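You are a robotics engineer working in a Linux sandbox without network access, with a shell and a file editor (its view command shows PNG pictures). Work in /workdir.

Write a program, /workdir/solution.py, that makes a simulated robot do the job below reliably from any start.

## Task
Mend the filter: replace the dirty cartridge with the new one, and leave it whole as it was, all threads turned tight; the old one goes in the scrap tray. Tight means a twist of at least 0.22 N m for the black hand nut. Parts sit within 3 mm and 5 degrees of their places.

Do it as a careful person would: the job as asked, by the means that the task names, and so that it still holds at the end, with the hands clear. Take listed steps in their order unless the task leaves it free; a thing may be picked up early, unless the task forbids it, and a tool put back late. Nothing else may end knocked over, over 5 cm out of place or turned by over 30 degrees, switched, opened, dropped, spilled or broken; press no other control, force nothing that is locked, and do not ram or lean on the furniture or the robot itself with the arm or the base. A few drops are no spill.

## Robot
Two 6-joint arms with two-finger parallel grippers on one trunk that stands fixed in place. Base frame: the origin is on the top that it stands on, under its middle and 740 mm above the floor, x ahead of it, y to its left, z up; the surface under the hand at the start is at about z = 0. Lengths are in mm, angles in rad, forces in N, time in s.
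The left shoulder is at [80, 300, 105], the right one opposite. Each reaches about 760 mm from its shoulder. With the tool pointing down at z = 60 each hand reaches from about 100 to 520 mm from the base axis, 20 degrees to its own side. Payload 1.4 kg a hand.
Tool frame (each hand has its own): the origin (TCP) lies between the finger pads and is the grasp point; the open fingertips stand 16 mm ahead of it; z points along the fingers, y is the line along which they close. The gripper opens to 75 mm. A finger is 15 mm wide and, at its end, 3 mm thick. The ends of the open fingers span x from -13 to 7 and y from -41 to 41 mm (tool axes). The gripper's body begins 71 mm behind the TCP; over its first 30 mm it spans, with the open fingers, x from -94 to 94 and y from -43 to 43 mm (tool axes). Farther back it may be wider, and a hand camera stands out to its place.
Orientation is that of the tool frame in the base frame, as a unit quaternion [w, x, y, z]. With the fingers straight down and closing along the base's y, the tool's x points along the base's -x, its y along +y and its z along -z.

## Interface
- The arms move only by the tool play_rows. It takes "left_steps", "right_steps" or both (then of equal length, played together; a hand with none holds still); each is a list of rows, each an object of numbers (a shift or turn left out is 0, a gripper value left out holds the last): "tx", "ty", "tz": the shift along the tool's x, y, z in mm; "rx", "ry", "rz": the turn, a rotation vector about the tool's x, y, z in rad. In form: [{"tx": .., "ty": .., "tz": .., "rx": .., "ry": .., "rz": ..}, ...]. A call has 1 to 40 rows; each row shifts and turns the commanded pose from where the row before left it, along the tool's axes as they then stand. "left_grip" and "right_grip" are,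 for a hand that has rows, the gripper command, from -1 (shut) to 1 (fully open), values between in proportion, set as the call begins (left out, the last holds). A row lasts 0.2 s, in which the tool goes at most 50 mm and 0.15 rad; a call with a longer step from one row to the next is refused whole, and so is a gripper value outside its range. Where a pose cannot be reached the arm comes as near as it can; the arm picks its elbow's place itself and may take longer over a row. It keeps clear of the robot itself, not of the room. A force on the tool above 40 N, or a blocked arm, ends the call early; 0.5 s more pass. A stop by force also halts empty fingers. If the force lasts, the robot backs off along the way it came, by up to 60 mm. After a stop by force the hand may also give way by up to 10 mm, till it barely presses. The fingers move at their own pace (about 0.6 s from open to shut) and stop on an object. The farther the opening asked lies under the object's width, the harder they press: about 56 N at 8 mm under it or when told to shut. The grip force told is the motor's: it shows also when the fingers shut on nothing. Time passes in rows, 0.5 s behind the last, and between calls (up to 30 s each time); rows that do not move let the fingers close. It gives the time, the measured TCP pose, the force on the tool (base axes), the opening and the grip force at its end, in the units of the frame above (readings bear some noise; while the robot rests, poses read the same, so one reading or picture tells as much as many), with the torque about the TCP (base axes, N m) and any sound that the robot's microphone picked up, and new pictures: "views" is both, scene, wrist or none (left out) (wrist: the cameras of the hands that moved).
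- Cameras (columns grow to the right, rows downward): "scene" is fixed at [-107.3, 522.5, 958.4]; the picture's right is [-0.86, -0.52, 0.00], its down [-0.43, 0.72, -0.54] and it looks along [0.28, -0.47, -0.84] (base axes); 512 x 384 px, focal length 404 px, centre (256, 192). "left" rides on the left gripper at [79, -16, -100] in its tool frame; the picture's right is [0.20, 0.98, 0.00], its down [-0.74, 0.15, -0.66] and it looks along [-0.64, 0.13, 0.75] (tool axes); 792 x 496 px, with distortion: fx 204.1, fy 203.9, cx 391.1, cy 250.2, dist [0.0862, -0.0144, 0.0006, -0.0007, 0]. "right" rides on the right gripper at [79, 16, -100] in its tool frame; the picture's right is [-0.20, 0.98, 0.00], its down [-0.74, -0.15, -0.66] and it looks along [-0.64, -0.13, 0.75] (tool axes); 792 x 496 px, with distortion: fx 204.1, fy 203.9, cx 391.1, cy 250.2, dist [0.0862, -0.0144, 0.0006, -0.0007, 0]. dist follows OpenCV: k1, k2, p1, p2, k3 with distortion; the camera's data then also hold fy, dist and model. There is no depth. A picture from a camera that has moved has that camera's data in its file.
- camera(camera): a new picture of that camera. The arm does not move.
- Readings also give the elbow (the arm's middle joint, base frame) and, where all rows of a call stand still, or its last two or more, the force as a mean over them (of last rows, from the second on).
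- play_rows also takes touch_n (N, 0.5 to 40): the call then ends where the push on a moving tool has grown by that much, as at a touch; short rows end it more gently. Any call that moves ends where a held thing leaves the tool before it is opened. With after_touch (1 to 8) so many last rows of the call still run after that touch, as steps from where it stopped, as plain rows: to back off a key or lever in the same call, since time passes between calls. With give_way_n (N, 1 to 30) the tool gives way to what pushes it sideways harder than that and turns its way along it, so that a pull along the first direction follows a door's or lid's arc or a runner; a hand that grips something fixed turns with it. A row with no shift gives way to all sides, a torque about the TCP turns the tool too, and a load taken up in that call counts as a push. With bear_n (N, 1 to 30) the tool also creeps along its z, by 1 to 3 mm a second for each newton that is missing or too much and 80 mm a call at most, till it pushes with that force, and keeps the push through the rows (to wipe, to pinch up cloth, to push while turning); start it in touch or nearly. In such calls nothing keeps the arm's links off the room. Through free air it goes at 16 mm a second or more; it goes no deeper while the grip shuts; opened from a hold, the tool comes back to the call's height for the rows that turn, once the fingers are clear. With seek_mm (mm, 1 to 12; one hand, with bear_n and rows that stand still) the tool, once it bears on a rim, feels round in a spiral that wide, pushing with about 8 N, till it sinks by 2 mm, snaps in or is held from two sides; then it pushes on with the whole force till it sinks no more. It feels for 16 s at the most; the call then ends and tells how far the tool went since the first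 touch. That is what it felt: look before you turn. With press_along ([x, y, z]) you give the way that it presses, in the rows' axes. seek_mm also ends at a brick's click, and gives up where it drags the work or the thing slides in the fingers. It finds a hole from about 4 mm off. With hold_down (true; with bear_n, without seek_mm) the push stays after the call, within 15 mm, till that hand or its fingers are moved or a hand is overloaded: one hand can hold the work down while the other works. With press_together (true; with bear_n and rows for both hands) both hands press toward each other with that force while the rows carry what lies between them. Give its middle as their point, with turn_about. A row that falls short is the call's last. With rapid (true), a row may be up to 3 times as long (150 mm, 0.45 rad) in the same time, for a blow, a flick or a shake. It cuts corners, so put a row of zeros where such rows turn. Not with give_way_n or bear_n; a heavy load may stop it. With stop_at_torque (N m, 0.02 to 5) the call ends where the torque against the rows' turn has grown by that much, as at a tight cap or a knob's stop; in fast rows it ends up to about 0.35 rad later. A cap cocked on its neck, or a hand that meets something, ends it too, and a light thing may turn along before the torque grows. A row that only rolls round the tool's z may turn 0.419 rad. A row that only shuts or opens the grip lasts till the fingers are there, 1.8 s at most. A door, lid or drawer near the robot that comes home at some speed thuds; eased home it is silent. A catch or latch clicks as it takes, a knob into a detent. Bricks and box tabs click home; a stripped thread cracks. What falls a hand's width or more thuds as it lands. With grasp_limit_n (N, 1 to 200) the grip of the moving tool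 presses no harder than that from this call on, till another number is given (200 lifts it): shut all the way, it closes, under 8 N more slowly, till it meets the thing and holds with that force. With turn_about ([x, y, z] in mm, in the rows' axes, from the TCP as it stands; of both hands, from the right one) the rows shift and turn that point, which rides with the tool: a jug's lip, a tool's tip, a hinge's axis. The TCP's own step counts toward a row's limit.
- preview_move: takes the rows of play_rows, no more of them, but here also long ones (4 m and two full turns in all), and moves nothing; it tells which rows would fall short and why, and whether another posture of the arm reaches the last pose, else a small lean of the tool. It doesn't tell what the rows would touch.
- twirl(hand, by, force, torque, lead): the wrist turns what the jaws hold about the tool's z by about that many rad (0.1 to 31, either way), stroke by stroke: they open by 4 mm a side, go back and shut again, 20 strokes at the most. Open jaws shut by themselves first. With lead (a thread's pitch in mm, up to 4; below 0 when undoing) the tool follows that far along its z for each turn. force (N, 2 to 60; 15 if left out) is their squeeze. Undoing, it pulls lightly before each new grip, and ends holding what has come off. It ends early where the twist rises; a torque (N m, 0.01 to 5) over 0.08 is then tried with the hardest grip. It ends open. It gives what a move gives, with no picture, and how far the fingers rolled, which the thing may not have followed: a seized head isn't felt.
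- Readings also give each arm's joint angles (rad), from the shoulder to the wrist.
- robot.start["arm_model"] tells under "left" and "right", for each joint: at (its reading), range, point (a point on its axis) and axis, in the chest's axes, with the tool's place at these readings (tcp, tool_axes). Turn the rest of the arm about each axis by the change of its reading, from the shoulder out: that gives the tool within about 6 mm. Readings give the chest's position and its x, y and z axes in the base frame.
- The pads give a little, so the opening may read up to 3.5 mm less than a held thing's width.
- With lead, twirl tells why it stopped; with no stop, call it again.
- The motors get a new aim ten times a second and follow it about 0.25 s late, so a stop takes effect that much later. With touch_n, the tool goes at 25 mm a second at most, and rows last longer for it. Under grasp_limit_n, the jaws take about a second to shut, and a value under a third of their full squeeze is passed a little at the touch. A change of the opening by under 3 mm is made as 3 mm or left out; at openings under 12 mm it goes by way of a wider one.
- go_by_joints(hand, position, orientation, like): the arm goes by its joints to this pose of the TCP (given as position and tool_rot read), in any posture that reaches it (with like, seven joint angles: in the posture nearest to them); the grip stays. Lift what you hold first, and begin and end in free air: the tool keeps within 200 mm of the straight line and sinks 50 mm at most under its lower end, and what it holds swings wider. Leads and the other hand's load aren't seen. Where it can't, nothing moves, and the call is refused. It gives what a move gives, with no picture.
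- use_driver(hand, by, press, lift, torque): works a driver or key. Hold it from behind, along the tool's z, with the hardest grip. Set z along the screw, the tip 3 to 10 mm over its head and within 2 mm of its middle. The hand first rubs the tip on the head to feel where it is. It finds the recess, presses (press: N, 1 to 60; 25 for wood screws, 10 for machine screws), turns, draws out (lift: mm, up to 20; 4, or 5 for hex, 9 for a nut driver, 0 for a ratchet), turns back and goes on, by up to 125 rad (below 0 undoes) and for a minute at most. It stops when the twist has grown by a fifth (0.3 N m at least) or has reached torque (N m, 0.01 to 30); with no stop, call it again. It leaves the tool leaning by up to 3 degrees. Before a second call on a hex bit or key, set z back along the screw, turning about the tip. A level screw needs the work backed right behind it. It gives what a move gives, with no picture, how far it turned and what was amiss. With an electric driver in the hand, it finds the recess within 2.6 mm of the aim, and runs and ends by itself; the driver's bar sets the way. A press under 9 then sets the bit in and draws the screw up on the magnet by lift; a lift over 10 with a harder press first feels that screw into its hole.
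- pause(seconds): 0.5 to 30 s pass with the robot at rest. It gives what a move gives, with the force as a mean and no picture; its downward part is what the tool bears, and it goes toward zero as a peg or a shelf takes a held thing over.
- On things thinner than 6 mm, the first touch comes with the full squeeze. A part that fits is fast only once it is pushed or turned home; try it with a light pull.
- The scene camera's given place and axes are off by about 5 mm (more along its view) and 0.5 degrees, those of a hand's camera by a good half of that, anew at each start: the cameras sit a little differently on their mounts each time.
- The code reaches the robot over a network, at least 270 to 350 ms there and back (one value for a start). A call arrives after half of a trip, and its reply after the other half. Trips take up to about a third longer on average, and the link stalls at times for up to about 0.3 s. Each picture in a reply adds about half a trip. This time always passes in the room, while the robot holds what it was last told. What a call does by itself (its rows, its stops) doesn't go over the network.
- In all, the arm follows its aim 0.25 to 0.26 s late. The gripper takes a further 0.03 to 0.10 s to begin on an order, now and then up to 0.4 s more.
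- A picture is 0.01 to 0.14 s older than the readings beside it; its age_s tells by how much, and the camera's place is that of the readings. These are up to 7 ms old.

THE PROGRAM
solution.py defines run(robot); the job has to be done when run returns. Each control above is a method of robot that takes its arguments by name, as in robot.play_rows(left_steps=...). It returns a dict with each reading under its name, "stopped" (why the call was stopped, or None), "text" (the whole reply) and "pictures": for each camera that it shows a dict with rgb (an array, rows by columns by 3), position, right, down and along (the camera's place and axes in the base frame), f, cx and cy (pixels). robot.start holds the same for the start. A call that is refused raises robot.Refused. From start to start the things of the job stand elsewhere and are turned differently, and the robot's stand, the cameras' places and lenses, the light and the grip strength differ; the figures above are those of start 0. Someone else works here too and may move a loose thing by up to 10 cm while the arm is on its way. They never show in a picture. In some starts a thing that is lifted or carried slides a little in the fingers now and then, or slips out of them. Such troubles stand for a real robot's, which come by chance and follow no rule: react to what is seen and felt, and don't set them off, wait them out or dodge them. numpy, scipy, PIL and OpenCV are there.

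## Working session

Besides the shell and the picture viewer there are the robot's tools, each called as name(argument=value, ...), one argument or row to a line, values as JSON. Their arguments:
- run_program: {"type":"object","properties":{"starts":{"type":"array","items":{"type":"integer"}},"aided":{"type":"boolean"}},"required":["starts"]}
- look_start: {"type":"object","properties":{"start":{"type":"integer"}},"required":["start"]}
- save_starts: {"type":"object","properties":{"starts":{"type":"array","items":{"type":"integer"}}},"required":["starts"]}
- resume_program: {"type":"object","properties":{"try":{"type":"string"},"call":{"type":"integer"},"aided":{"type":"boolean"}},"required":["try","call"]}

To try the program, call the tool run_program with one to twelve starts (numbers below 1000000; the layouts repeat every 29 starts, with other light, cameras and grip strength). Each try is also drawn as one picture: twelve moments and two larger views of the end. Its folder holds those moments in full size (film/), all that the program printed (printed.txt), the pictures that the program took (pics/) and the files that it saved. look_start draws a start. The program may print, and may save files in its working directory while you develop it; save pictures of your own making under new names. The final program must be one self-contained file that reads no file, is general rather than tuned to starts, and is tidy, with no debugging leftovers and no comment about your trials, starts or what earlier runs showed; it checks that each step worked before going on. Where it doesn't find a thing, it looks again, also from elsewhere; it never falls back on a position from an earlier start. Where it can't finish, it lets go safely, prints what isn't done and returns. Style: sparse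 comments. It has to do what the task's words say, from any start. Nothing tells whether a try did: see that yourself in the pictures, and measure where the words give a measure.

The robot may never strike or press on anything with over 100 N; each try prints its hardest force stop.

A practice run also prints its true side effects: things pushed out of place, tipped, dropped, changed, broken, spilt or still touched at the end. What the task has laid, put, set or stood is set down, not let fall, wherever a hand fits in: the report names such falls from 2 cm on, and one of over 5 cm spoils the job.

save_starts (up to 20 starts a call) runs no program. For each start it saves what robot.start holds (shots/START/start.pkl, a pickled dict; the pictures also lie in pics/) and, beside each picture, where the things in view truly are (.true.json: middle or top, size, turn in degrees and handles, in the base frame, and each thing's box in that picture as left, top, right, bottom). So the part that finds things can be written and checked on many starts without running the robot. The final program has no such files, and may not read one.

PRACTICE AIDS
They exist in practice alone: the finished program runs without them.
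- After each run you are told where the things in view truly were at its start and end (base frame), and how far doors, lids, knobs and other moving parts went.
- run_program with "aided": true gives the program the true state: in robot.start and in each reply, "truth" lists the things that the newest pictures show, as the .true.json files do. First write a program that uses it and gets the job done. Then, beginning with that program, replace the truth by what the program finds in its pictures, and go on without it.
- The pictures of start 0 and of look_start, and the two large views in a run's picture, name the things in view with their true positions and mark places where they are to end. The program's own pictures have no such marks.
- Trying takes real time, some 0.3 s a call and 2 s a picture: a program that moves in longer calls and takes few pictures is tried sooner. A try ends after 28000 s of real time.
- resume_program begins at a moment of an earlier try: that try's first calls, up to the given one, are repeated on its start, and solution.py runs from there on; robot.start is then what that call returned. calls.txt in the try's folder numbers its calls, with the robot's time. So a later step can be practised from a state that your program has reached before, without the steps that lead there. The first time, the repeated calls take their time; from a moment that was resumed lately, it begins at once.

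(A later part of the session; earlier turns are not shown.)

```bash
cd /workdir && wc -l dev/sol.py dev/wrap.py && sed -n 1,420p dev/sol.py
```

```text
 1148 dev/sol.py
   43 dev/wrap.py
 1191 total
"""Mend the water filter: nut and housing off, dirty cartridge to the tray, new one on, housing and nut back."""
from collections import namedtuple

import cv2
import numpy as np
from scipy.linalg import block_diag
from scipy.ndimage import gaussian_filter1d, map_coordinates
from scipy.spatial.transform import Rotation

UP = np.array([0.0, 0.0, 1.0])
FLAT = np.array([1.0, 1.0, 0.0])
inv = np.linalg.inv
norm = np.linalg.norm
rad = np.radians


class Trouble(Exception):
    """A step did not work."""


# ---------------------------------------------------------------- geometry

def frame(shift=(0, 0, 0), turn=(0, 0, 0)):
    pose = np.eye(4)
    pose[:3, :3] = cv2.Rodrigues(np.array(turn, float))[0]
    pose[:3, 3] = shift
    return pose


def turn_of(pose):
    return Rotation.from_matrix(pose[:3, :3]).as_rotvec()


def step(start, goal):
    """Shift and turn from start to goal, in the axes of start."""
    between = inv(start) @ goal
    return np.r_[between[:3, 3], turn_of(between)]


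def apply(pose, points):
    return np.asarray(points, float) @ pose[:3, :3].T + pose[:3, 3]


def spin(point, angle):
    """A turn about the vertical through point."""
    return frame(point, UP * angle) @ frame(-np.asarray(point, float))


def raised(pose, height):
    return frame(UP * height) @ pose


def aim(point, heading, tilt):
    """Tool pose with the fingers down, leaning toward heading."""
    return frame(point, UP * heading) @ frame(turn=(0, np.pi - tilt, 0))


def heading_of(pose):
    return np.arctan2(-pose[1, 0], -pose[0, 0])


def polar(radius, angle, height=0):
    return np.stack(np.broadcast_arrays(radius * np.cos(angle), radius * np.sin(angle), height), -1)


def wrap(angle):
    return (angle + np.pi) % (2 * np.pi) - np.pi


def outline(profile, eye, spacing):
    """Points, outward normals and tangents on the silhouette of a convex turned solid."""
    corners = np.array([(0, profile[0][1]), *profile, (0, profile[-1][1])], float)
    sides = np.diff(corners, axis=0)
    lengths = norm(sides, axis=1)
    sides /= lengths[:, None]
    faces = np.c_[sides[:, 1], -sides[:, 0]]
    away, toward = max(np.hypot(*eye[:2]), 1e-6), np.arctan2(eye[1], eye[0])
    rows = []
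    for j in range(1, len(corners) - 1):
        r, z = corners[j]
        a = np.linspace(0, 2 * np.pi, max(16, int(2 * np.pi * r / spacing)), endpoint=False)
        seen = [f[0] * (away * np.cos(a - toward) - r) + f[1] * (eye[2] - z) > 0 for f in faces[j - 1:j + 1]]
        rows += [(b, r, z, *(faces[j - 1] + faces[j]), 0, 0, 1) for b in a[seen[0] != seen[1]]]
        if j < len(corners) - 2:
            k = (r - faces[j, 1] * (eye[2] - z) / faces[j, 0]) / away
            if abs(k) < 1:
                rows += [(toward + s * np.arccos(k), *(corners[j] + sides[j] * t), *faces[j], *sides[j], 0)
                         for s in (-1, 1) for t in np.arange(spacing / 2, lengths[j] - 1, spacing)]
    a, r, z, nr, nz, tr, tz, ta = np.array(rows).reshape(-1, 8).T
    return polar(r, a, z), polar(nr, a, nz), polar(tr, a, tz) + polar(ta, a + np.pi / 2)


def crosses(points, ways, profile, margin):
    """Which of the rays from points along ways pass through a turned solid."""
    r, z = np.array(profile, float).T
    ways = ways / norm(ways, axis=1)[:, None]
    path = points[:, None] + ways[:, None] * np.r_[1:30:1.5, 30:260:4][:, None]
    radius = np.interp(path[..., 2], np.r_[z[0] - margin, z, z[-1] + margin], np.r_[r[0], r, r[-1]] + margin, -1, -1)
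    return (np.hypot(path[..., 0], path[..., 1]) < radius).any(1)


def clearance(pose, posts):
    """The least gap between the hand at pose and upright cylinders (x, y, radius, top)."""
    balls = apply(pose, HAND[:, :3])[:, None]
    aside = norm(balls[..., :2] - posts[:, :2], axis=-1) - posts[:, 2]
    over = balls[..., 2] - posts[:, 3]
    gap = np.where((aside > 0) & (over > 0), np.hypot(aside, over), np.maximum(aside, over))
    return (gap - HAND[:, 3:]).min()


# ---------------------------------------------------------------- the hand and the parts

OPEN = 75.0
# the rim of an open finger in the tool frame, and balls (x, y, z, radius) that enclose the hand
FINGER = np.array([(-40, 37.5, -34), (-6.3, 37.2, 13.1), (6, 37.3, 14), (7.5, 39.4, 12.8), (8.2, 43.7, -14.8), (8.6, 54, -40)])
FINGER_ROOT = np.array([(-55, 37.5, -72), (-55, 66, -72), (10, 66, -72), (10, 37.5, -72)])
HAND = np.array([(x, s * y, z, r) for s in (-1, 1)
                 for x, y, z, r in ((79, 16, -105, 24), (-43, 20, -95, 45), (-18, 45, -50, 25), (-2, 38, 2, 11))])
# the top of the spout's pipe as (radius, degrees before its mouth, height)
SPOUT = np.array([(72, 13.5, 20), (80, 10.5, 20), (88, 8, 20), (96, 6, 20), (104, 4, 21),
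                  (119, 2.5, 117), (127, 2, 124), (137, 1, 127), (147, 0.5, 126), (156, 0, 121)])
ROD_TOP = 152.0
CARRY = 168.0
PITCH = 1.25
TWIST = 0.34
# how far a fit may shift (mm) and lean (rad) a thing
FIXED = (0.5, 0.5, 0.5, 0.003, 0.003)
LOOSE = (15, 15, 1.5, 0.004, 0.004)
ON_ROD = (1, 1, 4, 0.01, 0.01)
HELD = (3, 3, 3, 0.06, 0.06)
SLID = (8, 8, 8, 0.2, 0.2)

# a convex piece of a part as a (radius, height) profile; shade is the colour cue that marks its outline
Solid = namedtuple("Solid", "profile shade", defaults=[None])
# height of the tool over a part's foot, the part's width there, the squeeze and the tool's possible leans
Grip = namedtuple("Grip", "level width force tilts")


def finger(points, sign, opening):
    return (points - (0, (OPEN - opening) / 2, 0)) * (1, sign, 1)


class Thing:
    """A turned part with its origin under its middle. It stands, is held, or rides on the filter's base."""

    def __init__(self, name, seat, grip, *solids):
        self.name, self.seat, self.grip, self.own = name, seat, grip, solids
        self.height = max(s.profile[-1][1] for s in solids)
        self.radius = max(r for s in solids for r, _ in s.profile)
        self.pose = self.arm = self.in_hand = None
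        self.floor = 0.0
        self.riders = []

    @property
    def solids(self):
        housed = max(self.riders, key=lambda rider: rider.radius, default=None)
        return [*self.own] + [Solid([(r, z + rider.seat) for r, z in s.profile],
                                    s.shade if rider is housed or rider.seat > housed.seat else None)
                              for rider in self.riders for s in rider.own]

    @property
    def place(self):
        return self.pose[:3, 3]

    def stand(self, place):
        self.pose, self.floor, self.arm = frame(place), place[2], None

    def grasp(self, place, heading, tilt):
        """The tool's pose for taking the thing where it stands."""
        return aim(place + polar(-8 * np.tan(tilt), heading, self.grip.level), heading, tilt)

    def carried(self, place, heading):
        """The tool's pose that holds the thing upright at place, as it now lies in the fingers."""
        pose = frame(place) @ inv(self.in_hand)
        return spin(place, heading - heading_of(pose)) @ pose


def cartridge(name, shade, *more):
    return Thing(name, 30, Grip(72, 55, 25, (15, 20, 25, 30, 35, 40)), Solid([(28.5, 0), (28.5, 5)], shade),
                 Solid([(27.6, 5), (27.6, 85)], shade), Solid([(28.5, 85), (28.5, 90)], shade), *more)


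# ---------------------------------------------------------------- pictures

class View:
    def __init__(self, picture):
        self.picture = picture  # dbg
        axes = np.array([picture[k] for k in ("right", "down", "along")]).T
        self.pose = frame(picture["position"], turn_of(axes))
        self.focal = np.array([picture["f"], picture.get("fy", picture["f"])])
        self.centre = np.array([picture["cx"], picture["cy"]]) - 0.5
        self.lens = picture.get("dist", np.zeros(5))
        rgb = picture["rgb"].astype(np.float32)
        self.blocked = np.zeros(rgb.shape[:2], np.uint8)
        r, g, b = rgb.transpose(2, 0, 1)
        warm = (r + g) / 2
        self.wood = (b < 0.75 * warm) & (b > 0.25 * warm) & (g > 0.72 * r) & (g < 1.1 * r) & (warm > 45)
        self.red = (r > 1.9 * g) & (r > 1.6 * b) & (r > 40)
        table = np.median(rgb[self.wood], axis=0) if self.wood.sum() > 500 else np.array([175.0, 155.0, 85.0])
        light = table[:2].mean()
        self.shades = {"pale": (b - warm * table[2] / light) / light * 2,
                       "blue": (b - r) / light,
                       "dark": -rgb.max(2) / light,
                       "finger": -warm / light}

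    def project(self, points, pose=None):
        local = apply(inv(self.pose if pose is None else pose), points)
        depth = np.maximum(local[..., 2], 0.35 * norm(local, axis=-1))
        x, y = local[..., 0] / depth, local[..., 1] / depth
        k1, k2, p1, p2 = self.lens[:4]
        rr = np.minimum(x * x + y * y, 4.5)
        gain = 1 + k1 * rr + k2 * rr * rr
        pixels = np.stack([x * gain + 2 * p1 * x * y + p2 * (rr + 2 * x * x),
                           y * gain + p1 * (rr + 2 * y * y) + 2 * p2 * x * y], -1) * self.focal + self.centre
        return np.where((depth > local[..., 2])[..., None], -99.0, pixels)

    def sample(self, image, pixels, order=1):
        return map_coordinates(image, [pixels[..., 1], pixels[..., 0]], order=order, mode="nearest")

    def shows(self, pixels):
        inside = ((pixels > 3) & (pixels < np.array(self.blocked.shape[::-1]) - 4)).all(-1)
        return inside & (self.sample(self.blocked, pixels, 0) == 0)

    def plan(self, mask, height=0):
        """A mask of the picture laid flat on the table's grid."""
        pixels = self.project(GRID + UP * height)
        return self.sample(mask, pixels, 0) & self.shows(pixels) & (norm(GRID - self.pose[:3, 3], axis=-1) < 750)

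    def across(self, points, outward, along, pose=None):
        """Pixels of outline points and the unit directions out of the outline."""
        pixels = self.project(points, pose)
        run, out = (self.project(points + 0.1 * d, pose) - pixels for d in (along, outward))
        normal = run[:, ::-1] * (1, -1) / (norm(run, axis=1)[:, None] + 1e-12)
        return pixels, normal * np.sign((normal * out).sum(1))[:, None]

    def edges(self, shade, pixels, normal, reach):
        """The strongest fall of a colour cue near each pixel, and whether there is one."""
        steps = np.arange(-reach - 1.5, reach + 1.6, 0.5)
        line = pixels[:, None] + normal[:, None] * steps[:, None]
        aside = (normal[:, ::-1] * (1, -1))[:, None]
        values = sum(self.sample(self.shades[shade], line + k * aside) for k in (-1, 0, 1)) / 3
        fall, steps = values[:, :-4] - values[:, 4:], steps[2:-2]
        best = np.clip((fall * np.exp(-0.5 * (steps / reach) ** 2)).argmax(1), 1, len(steps) - 2)
        rows = np.arange(len(pixels))
        for _ in range(2):
            best = np.clip(best + np.argmax([fall[rows, best + k] for k in (-1, 0, 1)], 0) - 1, 1, len(steps) - 2)
        before, peak, after = (fall[rows, best + k] for k in (-1, 0, 1))
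        shift = steps[best] + 0.25 * (before - after) / np.minimum(before - 2 * peak + after, -1e-9)
        found = (peak > 0.05) & (peak >= before) & (peak >= after)
        return pixels + normal * np.where(found, shift, 0)[:, None], found

    def spout_votes(self, base):
        """For each degree round the filter, how much the picture shows a gleaming pipe there."""
        angles = rad(np.arange(360)[:, None] + SPOUT[:, 1])
        lines = [self.project(base + polar(SPOUT[:, 0], angles + side / SPOUT[:, 0], SPOUT[:, 2])) for side in (-11, 0, 11)]
        one, middle, other = (self.sample(self.shades["pale"], line) for line in lines)
        seen = np.all([self.shows(line) for line in lines], 0)
        return (np.clip(middle - np.maximum(one, other) - 0.1, 0, 0.5) * seen).sum(1)


CELL = 5
GRID = np.stack(np.meshgrid(np.arange(-100, 600, CELL), np.arange(-750, 750, CELL), 0.0, indexing="ij"), -1)[:, :, 0]


# ---------------------------------------------------------------- arms

class Arm:
    JOINTS = [0, 1, 3, 4, 5, 6]

    def __init__(self, start, side):
        model = start["arm_model"][side]
        chest = frame(start["chest position"], turn_of(np.array(start["chest axes"]).T))
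        self.side = side
        self.zero, self.limits = np.array(model["at"])[self.JOINTS], np.array(model["range"])[self.JOINTS]
        self.points = apply(chest, np.array(model["point"])[self.JOINTS])
        self.axes = np.array(model["axis"])[self.JOINTS] @ chest[:3, :3].T
        self.axes /= norm(self.axes, axis=1)[:, None]
        self.tool = chest @ frame(model["tcp"], turn_of(np.array(model["tool_axes"]).T))
        self.foot = self.points[0] * FLAT
        self.outward = np.sign(self.foot[1])
        self.read(start)
        self.ordered = self.reading
        self.held = None
        self.mount = inv(self.reading) @ View(start["pictures"][side]).pose
        # six joint offsets, the shift and turn of the camera on its mount, and a shift of the whole arm
        self.errors = np.zeros(15)
        spread = np.diag(np.r_[rad([0.6, 0.6, 0.6, 4.5, 3.0, 3.0]), [2.7] * 3, rad([0.25] * 3), [3.0] * 3])
        spread[12:, :6] = -self.slopes(self.chain(self.joints))[:3] @ spread[:6, :6]
        self.doubt = spread @ spread.T

    def read(self, reply):
        def get(name):
            return np.array(reply[f"{self.side}_{name}"], float)
        self.reading = frame(get("position"), Rotation.from_quat(np.roll(get("tool_rot"), -1)).as_rotvec())
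        self.joints = get("joint angles")[self.JOINTS]
        self.force, self.moment = get("contact_force"), get("moment")
        self.opening = float(get("gripper_width"))

    def chain(self, joints):
        links = [np.eye(4)]
        for point, axis, angle in zip(self.points, self.axes, joints - self.zero):
            links.append(links[-1] @ frame(point, axis * angle) @ frame(-point))
        return links

    def forward(self, joints):
        return self.chain(joints)[-1] @ self.tool

    def slopes(self, links):
        axes = np.array([link[:3, :3] @ axis for link, axis in zip(links, self.axes)])
        levers = (links[-1] @ self.tool)[:3, 3] - [apply(link, point) for link, point in zip(links, self.points)]
        return np.vstack([np.cross(axes, levers).T, 200 * axes.T])

    def solve(self, pose, joints=None):
        """Motor angles that truly bring the tool to pose, and their least room to a limit."""
        if joints is None:
            joints = np.array([self.axes[0, 2] * self.bearing(pose[:3, 3]), 0.1, 1.7, 1.1, np.pi / 2, 0])
        for _ in range(30):
            links = self.chain(joints + self.errors[:6])
            tool = frame(self.errors[12:]) @ links[-1] @ self.tool
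            miss = np.r_[pose[:3, 3] - tool[:3, 3], 200 * turn_of(pose[:3, :3] @ tool[:3, :3].T)]
            if np.abs(miss).max() < 0.01:
                return joints, np.minimum(joints - self.limits[:, 0], self.limits[:, 1] - joints).min()
            slope = self.slopes(links)
            change = np.linalg.solve(slope.T @ slope + 10 * np.eye(6), slope.T @ miss)
            joints = joints + change * min(1, 0.4 / np.abs(change).max())
        return joints, -1.0

    def room(self, *poses):
        """The least room at these poses: to a joint's limit in rad, or between the hand and its own arm in dm."""
        rooms = []
        for pose in poses:
            joints, room = self.solve(pose)
            links = self.chain(joints)
            shoulder, elbow = (apply(links[k], self.points[k]) for k in (1, 2))
            bones = np.r_[np.linspace(self.foot, shoulder, 6), np.linspace(shoulder, elbow, 16)]
            hand = apply(links[-1] @ self.tool, [(79, -16 * self.outward, -105), (-18, 45, -50), (-18, -45, -50)])
            rooms += [room, *(norm(hand[:, None] - bones, axis=-1).min(1) - (67, 78, 78)) / 100]
        return min(rooms)

    def correct(self, pose, errors=None):
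        """Where the tool truly is when the motors put it at pose, in the present posture."""
        errors = self.errors if errors is None else errors
        return frame(errors[12:]) @ self.forward(self.joints + errors[:6]) @ inv(self.forward(self.joints)) @ pose

    @property
    def pose(self):
        return self.correct(self.reading)

    @property
    def goal(self):
        return self.correct(self.ordered)

    def lens_pose(self, errors):
        return frame(errors[6:9]) @ self.mount @ frame(turn=errors[9:12])

    def bearing(self, point):
        return np.arctan2(point[1] - self.foot[1], point[0] - self.foot[0])

    def distance(self, point):
        return np.hypot(point[0] - self.foot[0], point[1] - self.foot[1])

    def post(self, radius, bearing, height, tilt):
        return aim(self.foot + polar(radius, bearing, height), bearing, tilt)

    def midway(self, pose, height):
        """The same bearing and lean as pose, at a reach where the arm gets high."""
        bearing = self.bearing(pose[:3, 3])
        point = self.foot + polar(np.clip(self.distance(pose[:3, 3]), 210, 290), bearing, height)
        return spin(point, bearing - heading_of(pose)) @ frame(point - pose[:3, 3]) @ pose

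    def within_reach(self, pose, fallback):
        """Pose, or the first on the way from it to fallback that the arm can take."""
        for share in np.linspace(0, 1, 11):
            tried = pose @ frame(*np.split(step(pose, fallback) * share, 2))
            if self.room(tried) > 0.03:
                break
        return tried


class Mover:
    """Moves the arms by true poses."""

    def __init__(self, robot):
        self.robot = robot
        self.arms = [Arm(robot.start, side) for side in ("left", "right")]

    def play(self, arm, poses, **options):
        """Take the tool through poses, one row each. Returns whether it was stopped."""
        joints, orders = arm.joints, []
        for pose in poses:
            joints, room = arm.solve(pose, joints)
            if room < -0.04:
                raise Trouble(f"the {arm.side} arm cannot reach {pose[:3, 3].round()}")
            orders.append(arm.forward(joints))
        return self.order(arm, orders, **options)

    def order(self, arm, orders, grip=None, **options):
        if grip is not None:
            options[arm.side + "_grip"] = float(np.clip(2 * grip / OPEN - 1, -1, 1))
        stopped = False
        for first in range(0, len(orders), 40):
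            way = [arm.ordered, *orders[first:first + 40]]
            steps = [step(a, b) for a, b in zip(way, way[1:])]
            rows = [dict(zip(("tx", "ty", "tz", "rx", "ry", "rz"), map(float, s))) for s in steps]
            stopped = bool(self.call(arm, rows, **options)["stopped"])
            arm.ordered = way[-1]
            if stopped:
                # the order now stands on the rows' line, as far along as the tool got
                line = [a @ frame(*np.split(s * t, 2)) for a, s in zip(way, steps) for t in np.linspace(0, 1, 21)]
                arm.ordered = min(line, key=lambda pose: norm(step(pose, arm.reading) * (1, 1, 1, 200, 200, 200)))
                self.call(arm, [{}] * 2)
                break
        if arm.held and arm.opening < arm.held.grip.width - 8:
            thing, arm.held = arm.held, None
            thing.arm = None
            raise Trouble(f"the {thing.name} left the fingers")
        return stopped

    def call(self, arm, rows, **options):
        try:
```

```bash
cd /workdir && sed -n 420,760p dev/sol.py
```

```text
        try:
            reply = self.robot.play_rows(**{arm.side + "_steps": rows}, **options)
        except self.robot.Refused as refusal:
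            raise Trouble(f"a move was refused: {refusal}")
        for each in self.arms:
            each.read(reply)
            if each.held:
                each.held.pose = each.pose @ each.held.in_hand
        return reply

    def path(self, arm, start, goal, pace):
        """Eased steps from start to goal, swinging round the arm's foot."""
        swing = wrap(arm.bearing(goal[:3, 3]) - arm.bearing(start[:3, 3]))
        near = spin(arm.foot, -swing) @ goal
        shift, turn = near[:3, 3] - start[:3, 3], turn_of(inv(start) @ near)
        length = np.hypot(norm(shift), swing * max(arm.distance(p[:3, 3]) for p in (start, goal)))
        count = int(np.ceil(max(length / pace, (norm(turn) + abs(swing)) / min(0.09, pace / 200), 1e-3)))
        even = np.arange(1, count + 1) / count
        return [spin(arm.foot, swing * t) @ frame(shift * t) @ start @ frame(turn=turn * t)
                for t in even - 0.45 * np.sin(2 * np.pi * even) / (2 * np.pi)]

    def move(self, arm, *goals, pace=25, **options):
        poses = [pose for a, b in zip((arm.goal, *goals), goals) for pose in self.path(arm, a, b, pace)]
        if self.play(arm, poses, **options):
            raise Trouble(f"the {arm.side} arm met something")

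    def feel(self, arm, goal, force=7, pace=5):
        """Go toward goal till something is truly in the way. Returns how far short the tool ends."""
        short = np.inf
        for _ in range(5):
            stopped = self.play(arm, self.path(arm, arm.goal, goal, pace), touch_n=force)
            before, short = short, norm(step(arm.pose, goal)[:3])
            if not stopped or short > before - 1.5:
                break
        return short

    def settle(self, arm, goal, within=1.0, lean=0.5, tries=3):
        """Nudge the tool past its joints' friction and sag till it rests at goal."""
        if norm(step(arm.goal, goal) * (1, 1, 1, 200, 200, 200)) > 2:
            self.move(arm, goal, pace=8)
        for _ in range(tries):
            miss = step(arm.pose, goal)
            if norm(miss[:3]) < within and norm(miss[3:]) < rad(lean):
                break
            ordered = arm.ordered
            self.order(arm, [ordered @ frame(*np.split(np.clip(0.7 * miss, -5, 5), 2))] * 2)
            arm.ordered = ordered

    def grip(self, arm, opening, **options):
        self.order(arm, [arm.ordered] * 2, opening, **options)

    def cruising(self, arm):
        """The tool's height at which it, and what it holds, passes over everything."""
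        return CARRY + arm.pose[2, 3] - arm.held.place[2] if arm.held else 200

    def aloft(self, arm, pose):
        return arm.within_reach(raised(pose, max(0, self.cruising(arm) - pose[2, 3])), pose)

    def travel(self, arm, goal, **options):
        way = [self.aloft(arm, arm.goal), self.aloft(arm, goal), goal]
        if norm(step(*way[:2])[:3]) > 110:
            way[1:1] = [arm.midway(pose, self.cruising(arm)) for pose in way[:2]]
        self.move(arm, *way, pace=18 if arm.held else 28, **options)


# ---------------------------------------------------------------- sight

class Watcher(Mover):
    """Keeps track of the things; every look also refines how far the arm's readings are off."""

    def __init__(self, robot):
        super().__init__(robot)
        self.base = Thing("filter", 0, None, Solid([(62, 0), (64.8, 5), (64.8, 20.9), (61.2, 29.1)], "pale"),
                          Solid([(48, 29.1), (47.5, 38.5)]), Solid([(4, 38.5), (4, ROD_TOP)]))
        self.housing = Thing("housing", 30, Grip(119, 40.6, 45, (30, 35, 40)), Solid([(41.5, 0), (41.5, 92.4)]),
                             Solid([(42, 92.5), (42, 95.4), (38.2, 99.6)], "blue"), Solid([(20.3, 99.6), (20.3, 114)], "blue"),
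                             Solid([(4.6, 114), (4.6, 114.01)], "dark"))
        self.nut = Thing("nut", 144, Grip(20, 34.5, 30, (18, 22, 26)), Solid([(10, 0), (10, 4.9)]),
                         Solid([(17.1, 4.9), (17.1, 17)], "dark"))
        self.new = cartridge("new cartridge", "pale", Solid([(13, 90), (13, 90.01)], "dark"))
        self.old = cartridge("dirty cartridge", "dark")
        self.base.riders = [self.old, self.housing, self.nut]
        self.things = [self.base, self.housing, self.nut, self.new, self.old]
        # both arms' errors and the place of the filter, with their covariance
        self.state = np.zeros(32)
        self.doubt = block_diag(*(arm.doubt for arm in self.arms), np.eye(2))
        self.spout = np.zeros(360)
        self.bare = np.zeros(GRID.shape[:2], bool)
        self.tray = None

    def picture(self, arm):
        view = View(self.call(arm, [{}], views="wrist")["pictures"][arm.side])
        view.hand = view.pose @ inv(arm.mount)
        lens = arm.lens_pose(arm.errors)
        for sign in (-1, 1):
            pixels = view.project(finger(np.r_[FINGER, FINGER_ROOT], sign, arm.opening), lens)
            cv2.fillConvexPoly(view.blocked, cv2.convexHull(pixels.round().astype(np.int32)), 1)
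        view.blocked[335:, 200:585] = 1
        view.blocked = cv2.dilate(view.blocked, np.ones((7, 7)))
        view.pose = arm.correct(view.hand) @ lens
        return view

    def contours(self, view, thing, pose, spacing=3.0, camera=None):
        """(shade, points, outward, along) for each stretch of a thing's outline that should show."""
        camera = view.pose if camera is None else camera
        eye = apply(inv(pose), camera[:3, 3])
        spacing *= max(0.5, norm(eye - UP * thing.height / 2) / view.focal[0])
        solids, found = thing.solids, []
        others = [(inv(other.pose) @ pose, s, 1.5) for other in self.things
                  if other is not thing and other.pose is not None for s in other.solids]
        for solid in solids:
            if not solid.shade:
                continue
            points, outward, along = outline(solid.profile, eye, spacing)
            keep = view.shows(view.project(apply(pose, points), camera))
            for link, rival, margin in [(np.eye(4), s, 0) for s in solids if s is not solid] + others:
                if keep.any():
                    there = apply(link, points[keep])
                    ways = apply(link, eye) - there
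                    lost = crosses(there, ways, rival.profile, margin)
                    if rival.shade == solid.shade:
                        lost |= crosses(there, -ways, rival.profile, margin)
                    keep[keep] = ~lost
            if keep.any():
                found.append((solid.shade, points[keep], outward[keep], along[keep]))
        return found

    def finger_contours(self, arm):
        along = np.diff(FINGER, axis=0)
        steps = [(j, t) for j, n in enumerate((14, 4, 2, 8, 10)) for t in (np.arange(n) + 0.5) / n]
        points = np.array([FINGER[j] + along[j] * t for j, t in steps])
        outward = np.array([((0, -1, 0), (0, -1, 1), (0, 0, 1), (0, 1, 0.2), (0, 1, 0.2))[j] for j, _ in steps])
        along = np.array([along[j] / norm(along[j]) for j, _ in steps])
        return [("finger", finger(points, s, arm.opening) - (0, arm.outward / 2, 0), outward * (1, s, 1), along * (1, s, 1))
                for s in (-1, 1)]

    def search(self, view, thing, centre, radius, tile=36):
        """Where near centre an upright thing's outline fits the picture best: (score, place)."""
        blurred = {shade: cv2.GaussianBlur(image, (0, 0), 1.2) for shade, image in view.shades.items()}
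        fine = np.arange(-tile / 2, tile / 2, 3.0)
        shifts = np.array([(x, y, 0) for x in fine for y in fine])
        count = int(np.ceil(radius / tile - 0.5))
        best = (0.0, np.array(centre, float))
        for i, j in np.ndindex(2 * count + 1, 2 * count + 1):
            offset = np.array([i - count, j - count, 0]) * tile
            if norm(offset) > radius + tile / 2:
                continue
            middle, votes = centre + offset, []
            for shade, points, outward, along in self.contours(view, thing, frame(middle), 5 if view.focal[0] < 300 else 2.5):
                normal = view.across(points + middle, outward, along)[1]
                pixels = view.project(points + middle + shifts[:, None])
                fall = view.sample(blurred[shade], pixels - 2 * normal) - view.sample(blurred[shade], pixels + 2 * normal)
                votes.append(np.tanh(fall / 0.2) * view.shows(pixels))
            if votes:
                scores = np.hstack(votes).sum(1) / (sum(v.shape[1] for v in votes) + 8)
                best = max(best, (scores.max(), middle + shifts[scores.argmax()]), key=lambda b: b[0])
        return best

    def adjust(self, arm, view, thing, spread, reaches=(8, 5, 2.5), blob=None):
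        """Fit a thing's outline (or the fingers') in a hand's picture. Returns whether it matched."""
        own = np.arange(15) + 15 * self.arms.index(arm)
        prior = np.r_[self.state, np.zeros(5)]
        weight = inv(block_diag(self.doubt, np.diag(np.square(spread))))

        def poses(x):
            hand, change = arm.correct(view.hand, x[own]), frame(x[32:35], (*x[35:], 0))
            if thing is None:
                pose = hand
            elif thing.arm:
                pivot = frame(UP * min(thing.grip.level - 8, thing.height - 5))
                pose = hand @ thing.in_hand @ pivot @ change @ inv(pivot)
            else:
                pose = frame((*(x[30:32] if thing is self.base else thing.place[:2]), thing.floor)) @ change
            return hand @ arm.lens_pose(x[own]), pose, hand

        def misses(x):
            camera, pose, _ = poses(x)
            return ((view.project(points, inv(pose) @ camera) - targets) * normals).sum(1)

        x = prior.copy()
        for reach in reaches:
            camera, pose, _ = poses(x)
            parts = []
            for shade, *contour in self.contours(view, thing, pose, camera=camera) if thing else self.finger_contours(arm):
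                pixels, normal = view.across(*contour, inv(pose) @ camera)
                if reach:
                    pixels, found = view.edges(shade, pixels, normal, reach)
                else:
                    pixels, found = blob[(normal @ blob.T).argmax(1)], np.full(len(pixels), shade == "blue")
                parts.append((contour[0][found], pixels[found], normal[found], found))
            if sum(len(part[0]) for part in parts) < 15:
                self.debug(view, thing, np.zeros((1, 2)), np.zeros(1), 0, 0, pose)  # dbg
                return False
            points, targets, normals, found = (np.concatenate(column) for column in zip(*parts))
            noise = max(0.3, (reach or 8) / 8) * np.sqrt(max(1, len(points) / 20))
            for _ in range(4):
                miss, slope = misses(x), np.zeros((len(points), 37))
                for k in np.r_[own, 30:37]:
                    slope[:, k] = (misses(x + 1e-4 * np.eye(37)[k]) - miss) / 1e-4
                trust = 1 / (1 + (miss / max(0.5, (reach or 8) / 4, np.median(np.abs(miss)))) ** 2) / noise ** 2
                certainty = weight + slope.T @ (slope * trust[:, None])
                x = x - np.linalg.solve(certainty, weight @ (x - prior) + slope.T @ (trust * miss))
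        self.debug(view, thing, targets, misses(x), (np.abs(misses(x)) < 0.9).sum() / len(found), (x - prior) @ weight @ (x - prior), poses(x)[1])  # dbg
        if (np.abs(misses(x)) < 0.9).sum() < 0.55 * len(found) or (x - prior) @ weight @ (x - prior) > 60:
            return False
        view.pose, pose, hand = poses(x)
        self.state, self.doubt = x[:32], inv(certainty)[:32, :32]
        arm.errors = self.state[own]
        if thing:
            thing.pose = pose
            if thing.arm:
                thing.in_hand = inv(hand) @ pose
        return True

    def suppose(self, thing, place):
        thing.stand(place)
        if thing is self.base:
            self.state[30:] = place[:2]
            self.doubt = block_diag(self.doubt[:30, :30], 12 ** 2 * np.eye(2))
            self.spout *= 0.1

    def lock_on(self, arm, view):
        """First sight of the filter, when the arm may still be centimetres off: start from its blue cap."""
        count, labels, stats, middles = cv2.connectedComponentsWithStats((view.shades["blue"] > 0.22).astype(np.uint8))
        offs = norm(middles - view.project(self.base.place + UP * 125), axis=1)
        for k in sorted((k for k in range(1, count) if stats[k, 4] > 400 and offs[k] < 160), key=lambda k: offs[k]):
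            blob = cv2.convexHull(np.argwhere(labels == k)[:, ::-1].astype(np.float32))[:, 0]
            if self.adjust(arm, view, self.base, FIXED, (0, 0, 0, 5, 14, 9, 5, 2.5, 2.5), blob):
                return True
        return False

    def pick_out(self, arm, view, thing, centre, radius):
        """Search a picture for a thing that stands within radius of centre."""
        score, place = self.search(view, thing, centre, radius)
        print("search", thing.name, round(score, 2), place.round())  # dbg
        if score < 0.45:
            return False
        before = thing.pose, thing.floor, self.state.copy(), self.doubt
        self.suppose(thing, place)
        if self.adjust(arm, view, thing, FIXED if thing is self.base else LOOSE):
            return True
        thing.pose, thing.floor, self.state, self.doubt = before
        return False

    def sight(self, arm, thing, view=None):
        """Look at a standing thing, and follow it if it has been moved."""
        view = view or self.picture(arm)
        spread = FIXED if thing is self.base else LOOSE
        seen = self.adjust(arm, view, thing, spread) or self.adjust(arm, view, thing, spread, (16, 10, 5, 2.5))
        seen = seen or self.pick_out(arm, view, thing, thing.place * FLAT + UP * thing.floor, 130)
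        if seen and thing is self.base:
            self.spout += view.spout_votes(thing.place)
        return seen

    def check_hold(self, arm):
        """See how the held thing now lies in the fingers."""
        view = self.picture(arm)
        if not (self.adjust(arm, view, arm.held, HELD, (6, 4, 2.5)) or self.adjust(arm, view, arm.held, SLID, (20, 12, 7, 4, 2.5))):
            raise Trouble(f"the {arm.held.name} is not seen in the fingers")
        return view

    def level_on_rod(self, arm, thing, guess):
        """The height of the foot of a part on the filter's rod, or None if it isn't seen there."""
        riders, view = self.base.riders, self.picture(arm)
        self.base.riders = [rider for rider in riders if rider is not thing]
        thing.stand(self.base.place * FLAT + UP * guess)
        self.sight(arm, self.base, view)
        thing.stand(self.base.place * FLAT + UP * guess)
        level = thing.place[2] - self.base.place[2] if self.adjust(arm, view, thing, ON_ROD) else None
        self.base.riders, thing.pose = riders, None
        return level

    def see_tray(self, view):
        count, labels = cv2.connectedComponents(cv2.dilate(view.plan(view.red, 15).astype(np.uint8), np.ones((3, 3))))
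        for k in range(1, count):
            middle, sides, _ = cv2.minAreaRect(GRID[labels == k][:, :2].astype(np.float32))
            if 125 < min(sides) < 190 and 155 < max(sides) < 220:
                print("tray", np.round(middle), np.round(sides))  # dbg
                self.tray = np.array([*middle, 4.0])
                return True
        return False

    def posts(self, apart=()):
        """What stands in a hand's way, as (x, y, radius, top)."""
        posts = [(-10, 0, 50, 130), (-60, 0, 40, 1000)] + [(*arm.foot[:2], 45, 10) for arm in self.arms]
        for thing in self.things:
            if thing not in apart and thing.pose is not None and not thing.arm:
                posts += [(*thing.place[:2], max(r for r, _ in s.profile), thing.floor + s.profile[-1][1]) for s in thing.solids]
        votes = gaussian_filter1d(self.spout, 2, mode="wrap")
        for angle in rad(np.flatnonzero(votes >= 0.75 * votes.max())):
            posts += [(*(self.base.place + polar(radius, angle))[:2], 14, 130) for radius in (112, 137, 160)]
        if self.tray is not None:
            posts.append((*self.tray[:2], 105, 30))
        return np.array(posts, float)


# ---------------------------------------------------------------- the job

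class Job(Watcher):
    def __init__(self, robot):
        super().__init__(robot)
        self.busy = None
        self.steps = [(self.nut, self.put_aside, "take off the nut"),
                      (self.housing, self.put_aside, "take off the housing"),
                      (self.old, self.put_in_tray, "put the dirty cartridge in the tray"),
                      (self.new, self.put_on_base, "fit the new cartridge"),
                      (self.housing, self.put_on_base, "put the housing back"),
                      (self.nut, self.screw_on, "tighten the nut")]

    def mend(self):
        self.survey()
        while self.steps:
            self.mark()  # dbg
            self.transfer(*self.steps[0][:2])
            del self.steps[0]

    def transfer(self, thing, put):
        for _ in range(6):
            try:
                way = put if thing.arm else self.take(thing, put)
                way(thing.arm, thing)
                if way == put:
                    return
            except Trouble as trouble:
                print(f"Setback with the {thing.name}: {trouble}")
                self.recover(thing)
        raise Trouble(f"there were too many setbacks with the {thing.name}")

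    def recover(self, thing):
        arm = self.busy
        if not arm.held:
            self.grip(arm, OPEN)
        self.move(arm, self.aloft(arm, arm.goal), pace=8)
        if not thing.arm and thing not in self.base.riders:
            self.find(thing)

    def use(self, arm):
        if self.busy not in (None, arm):
            self.park(self.busy)
        self.busy = arm
```

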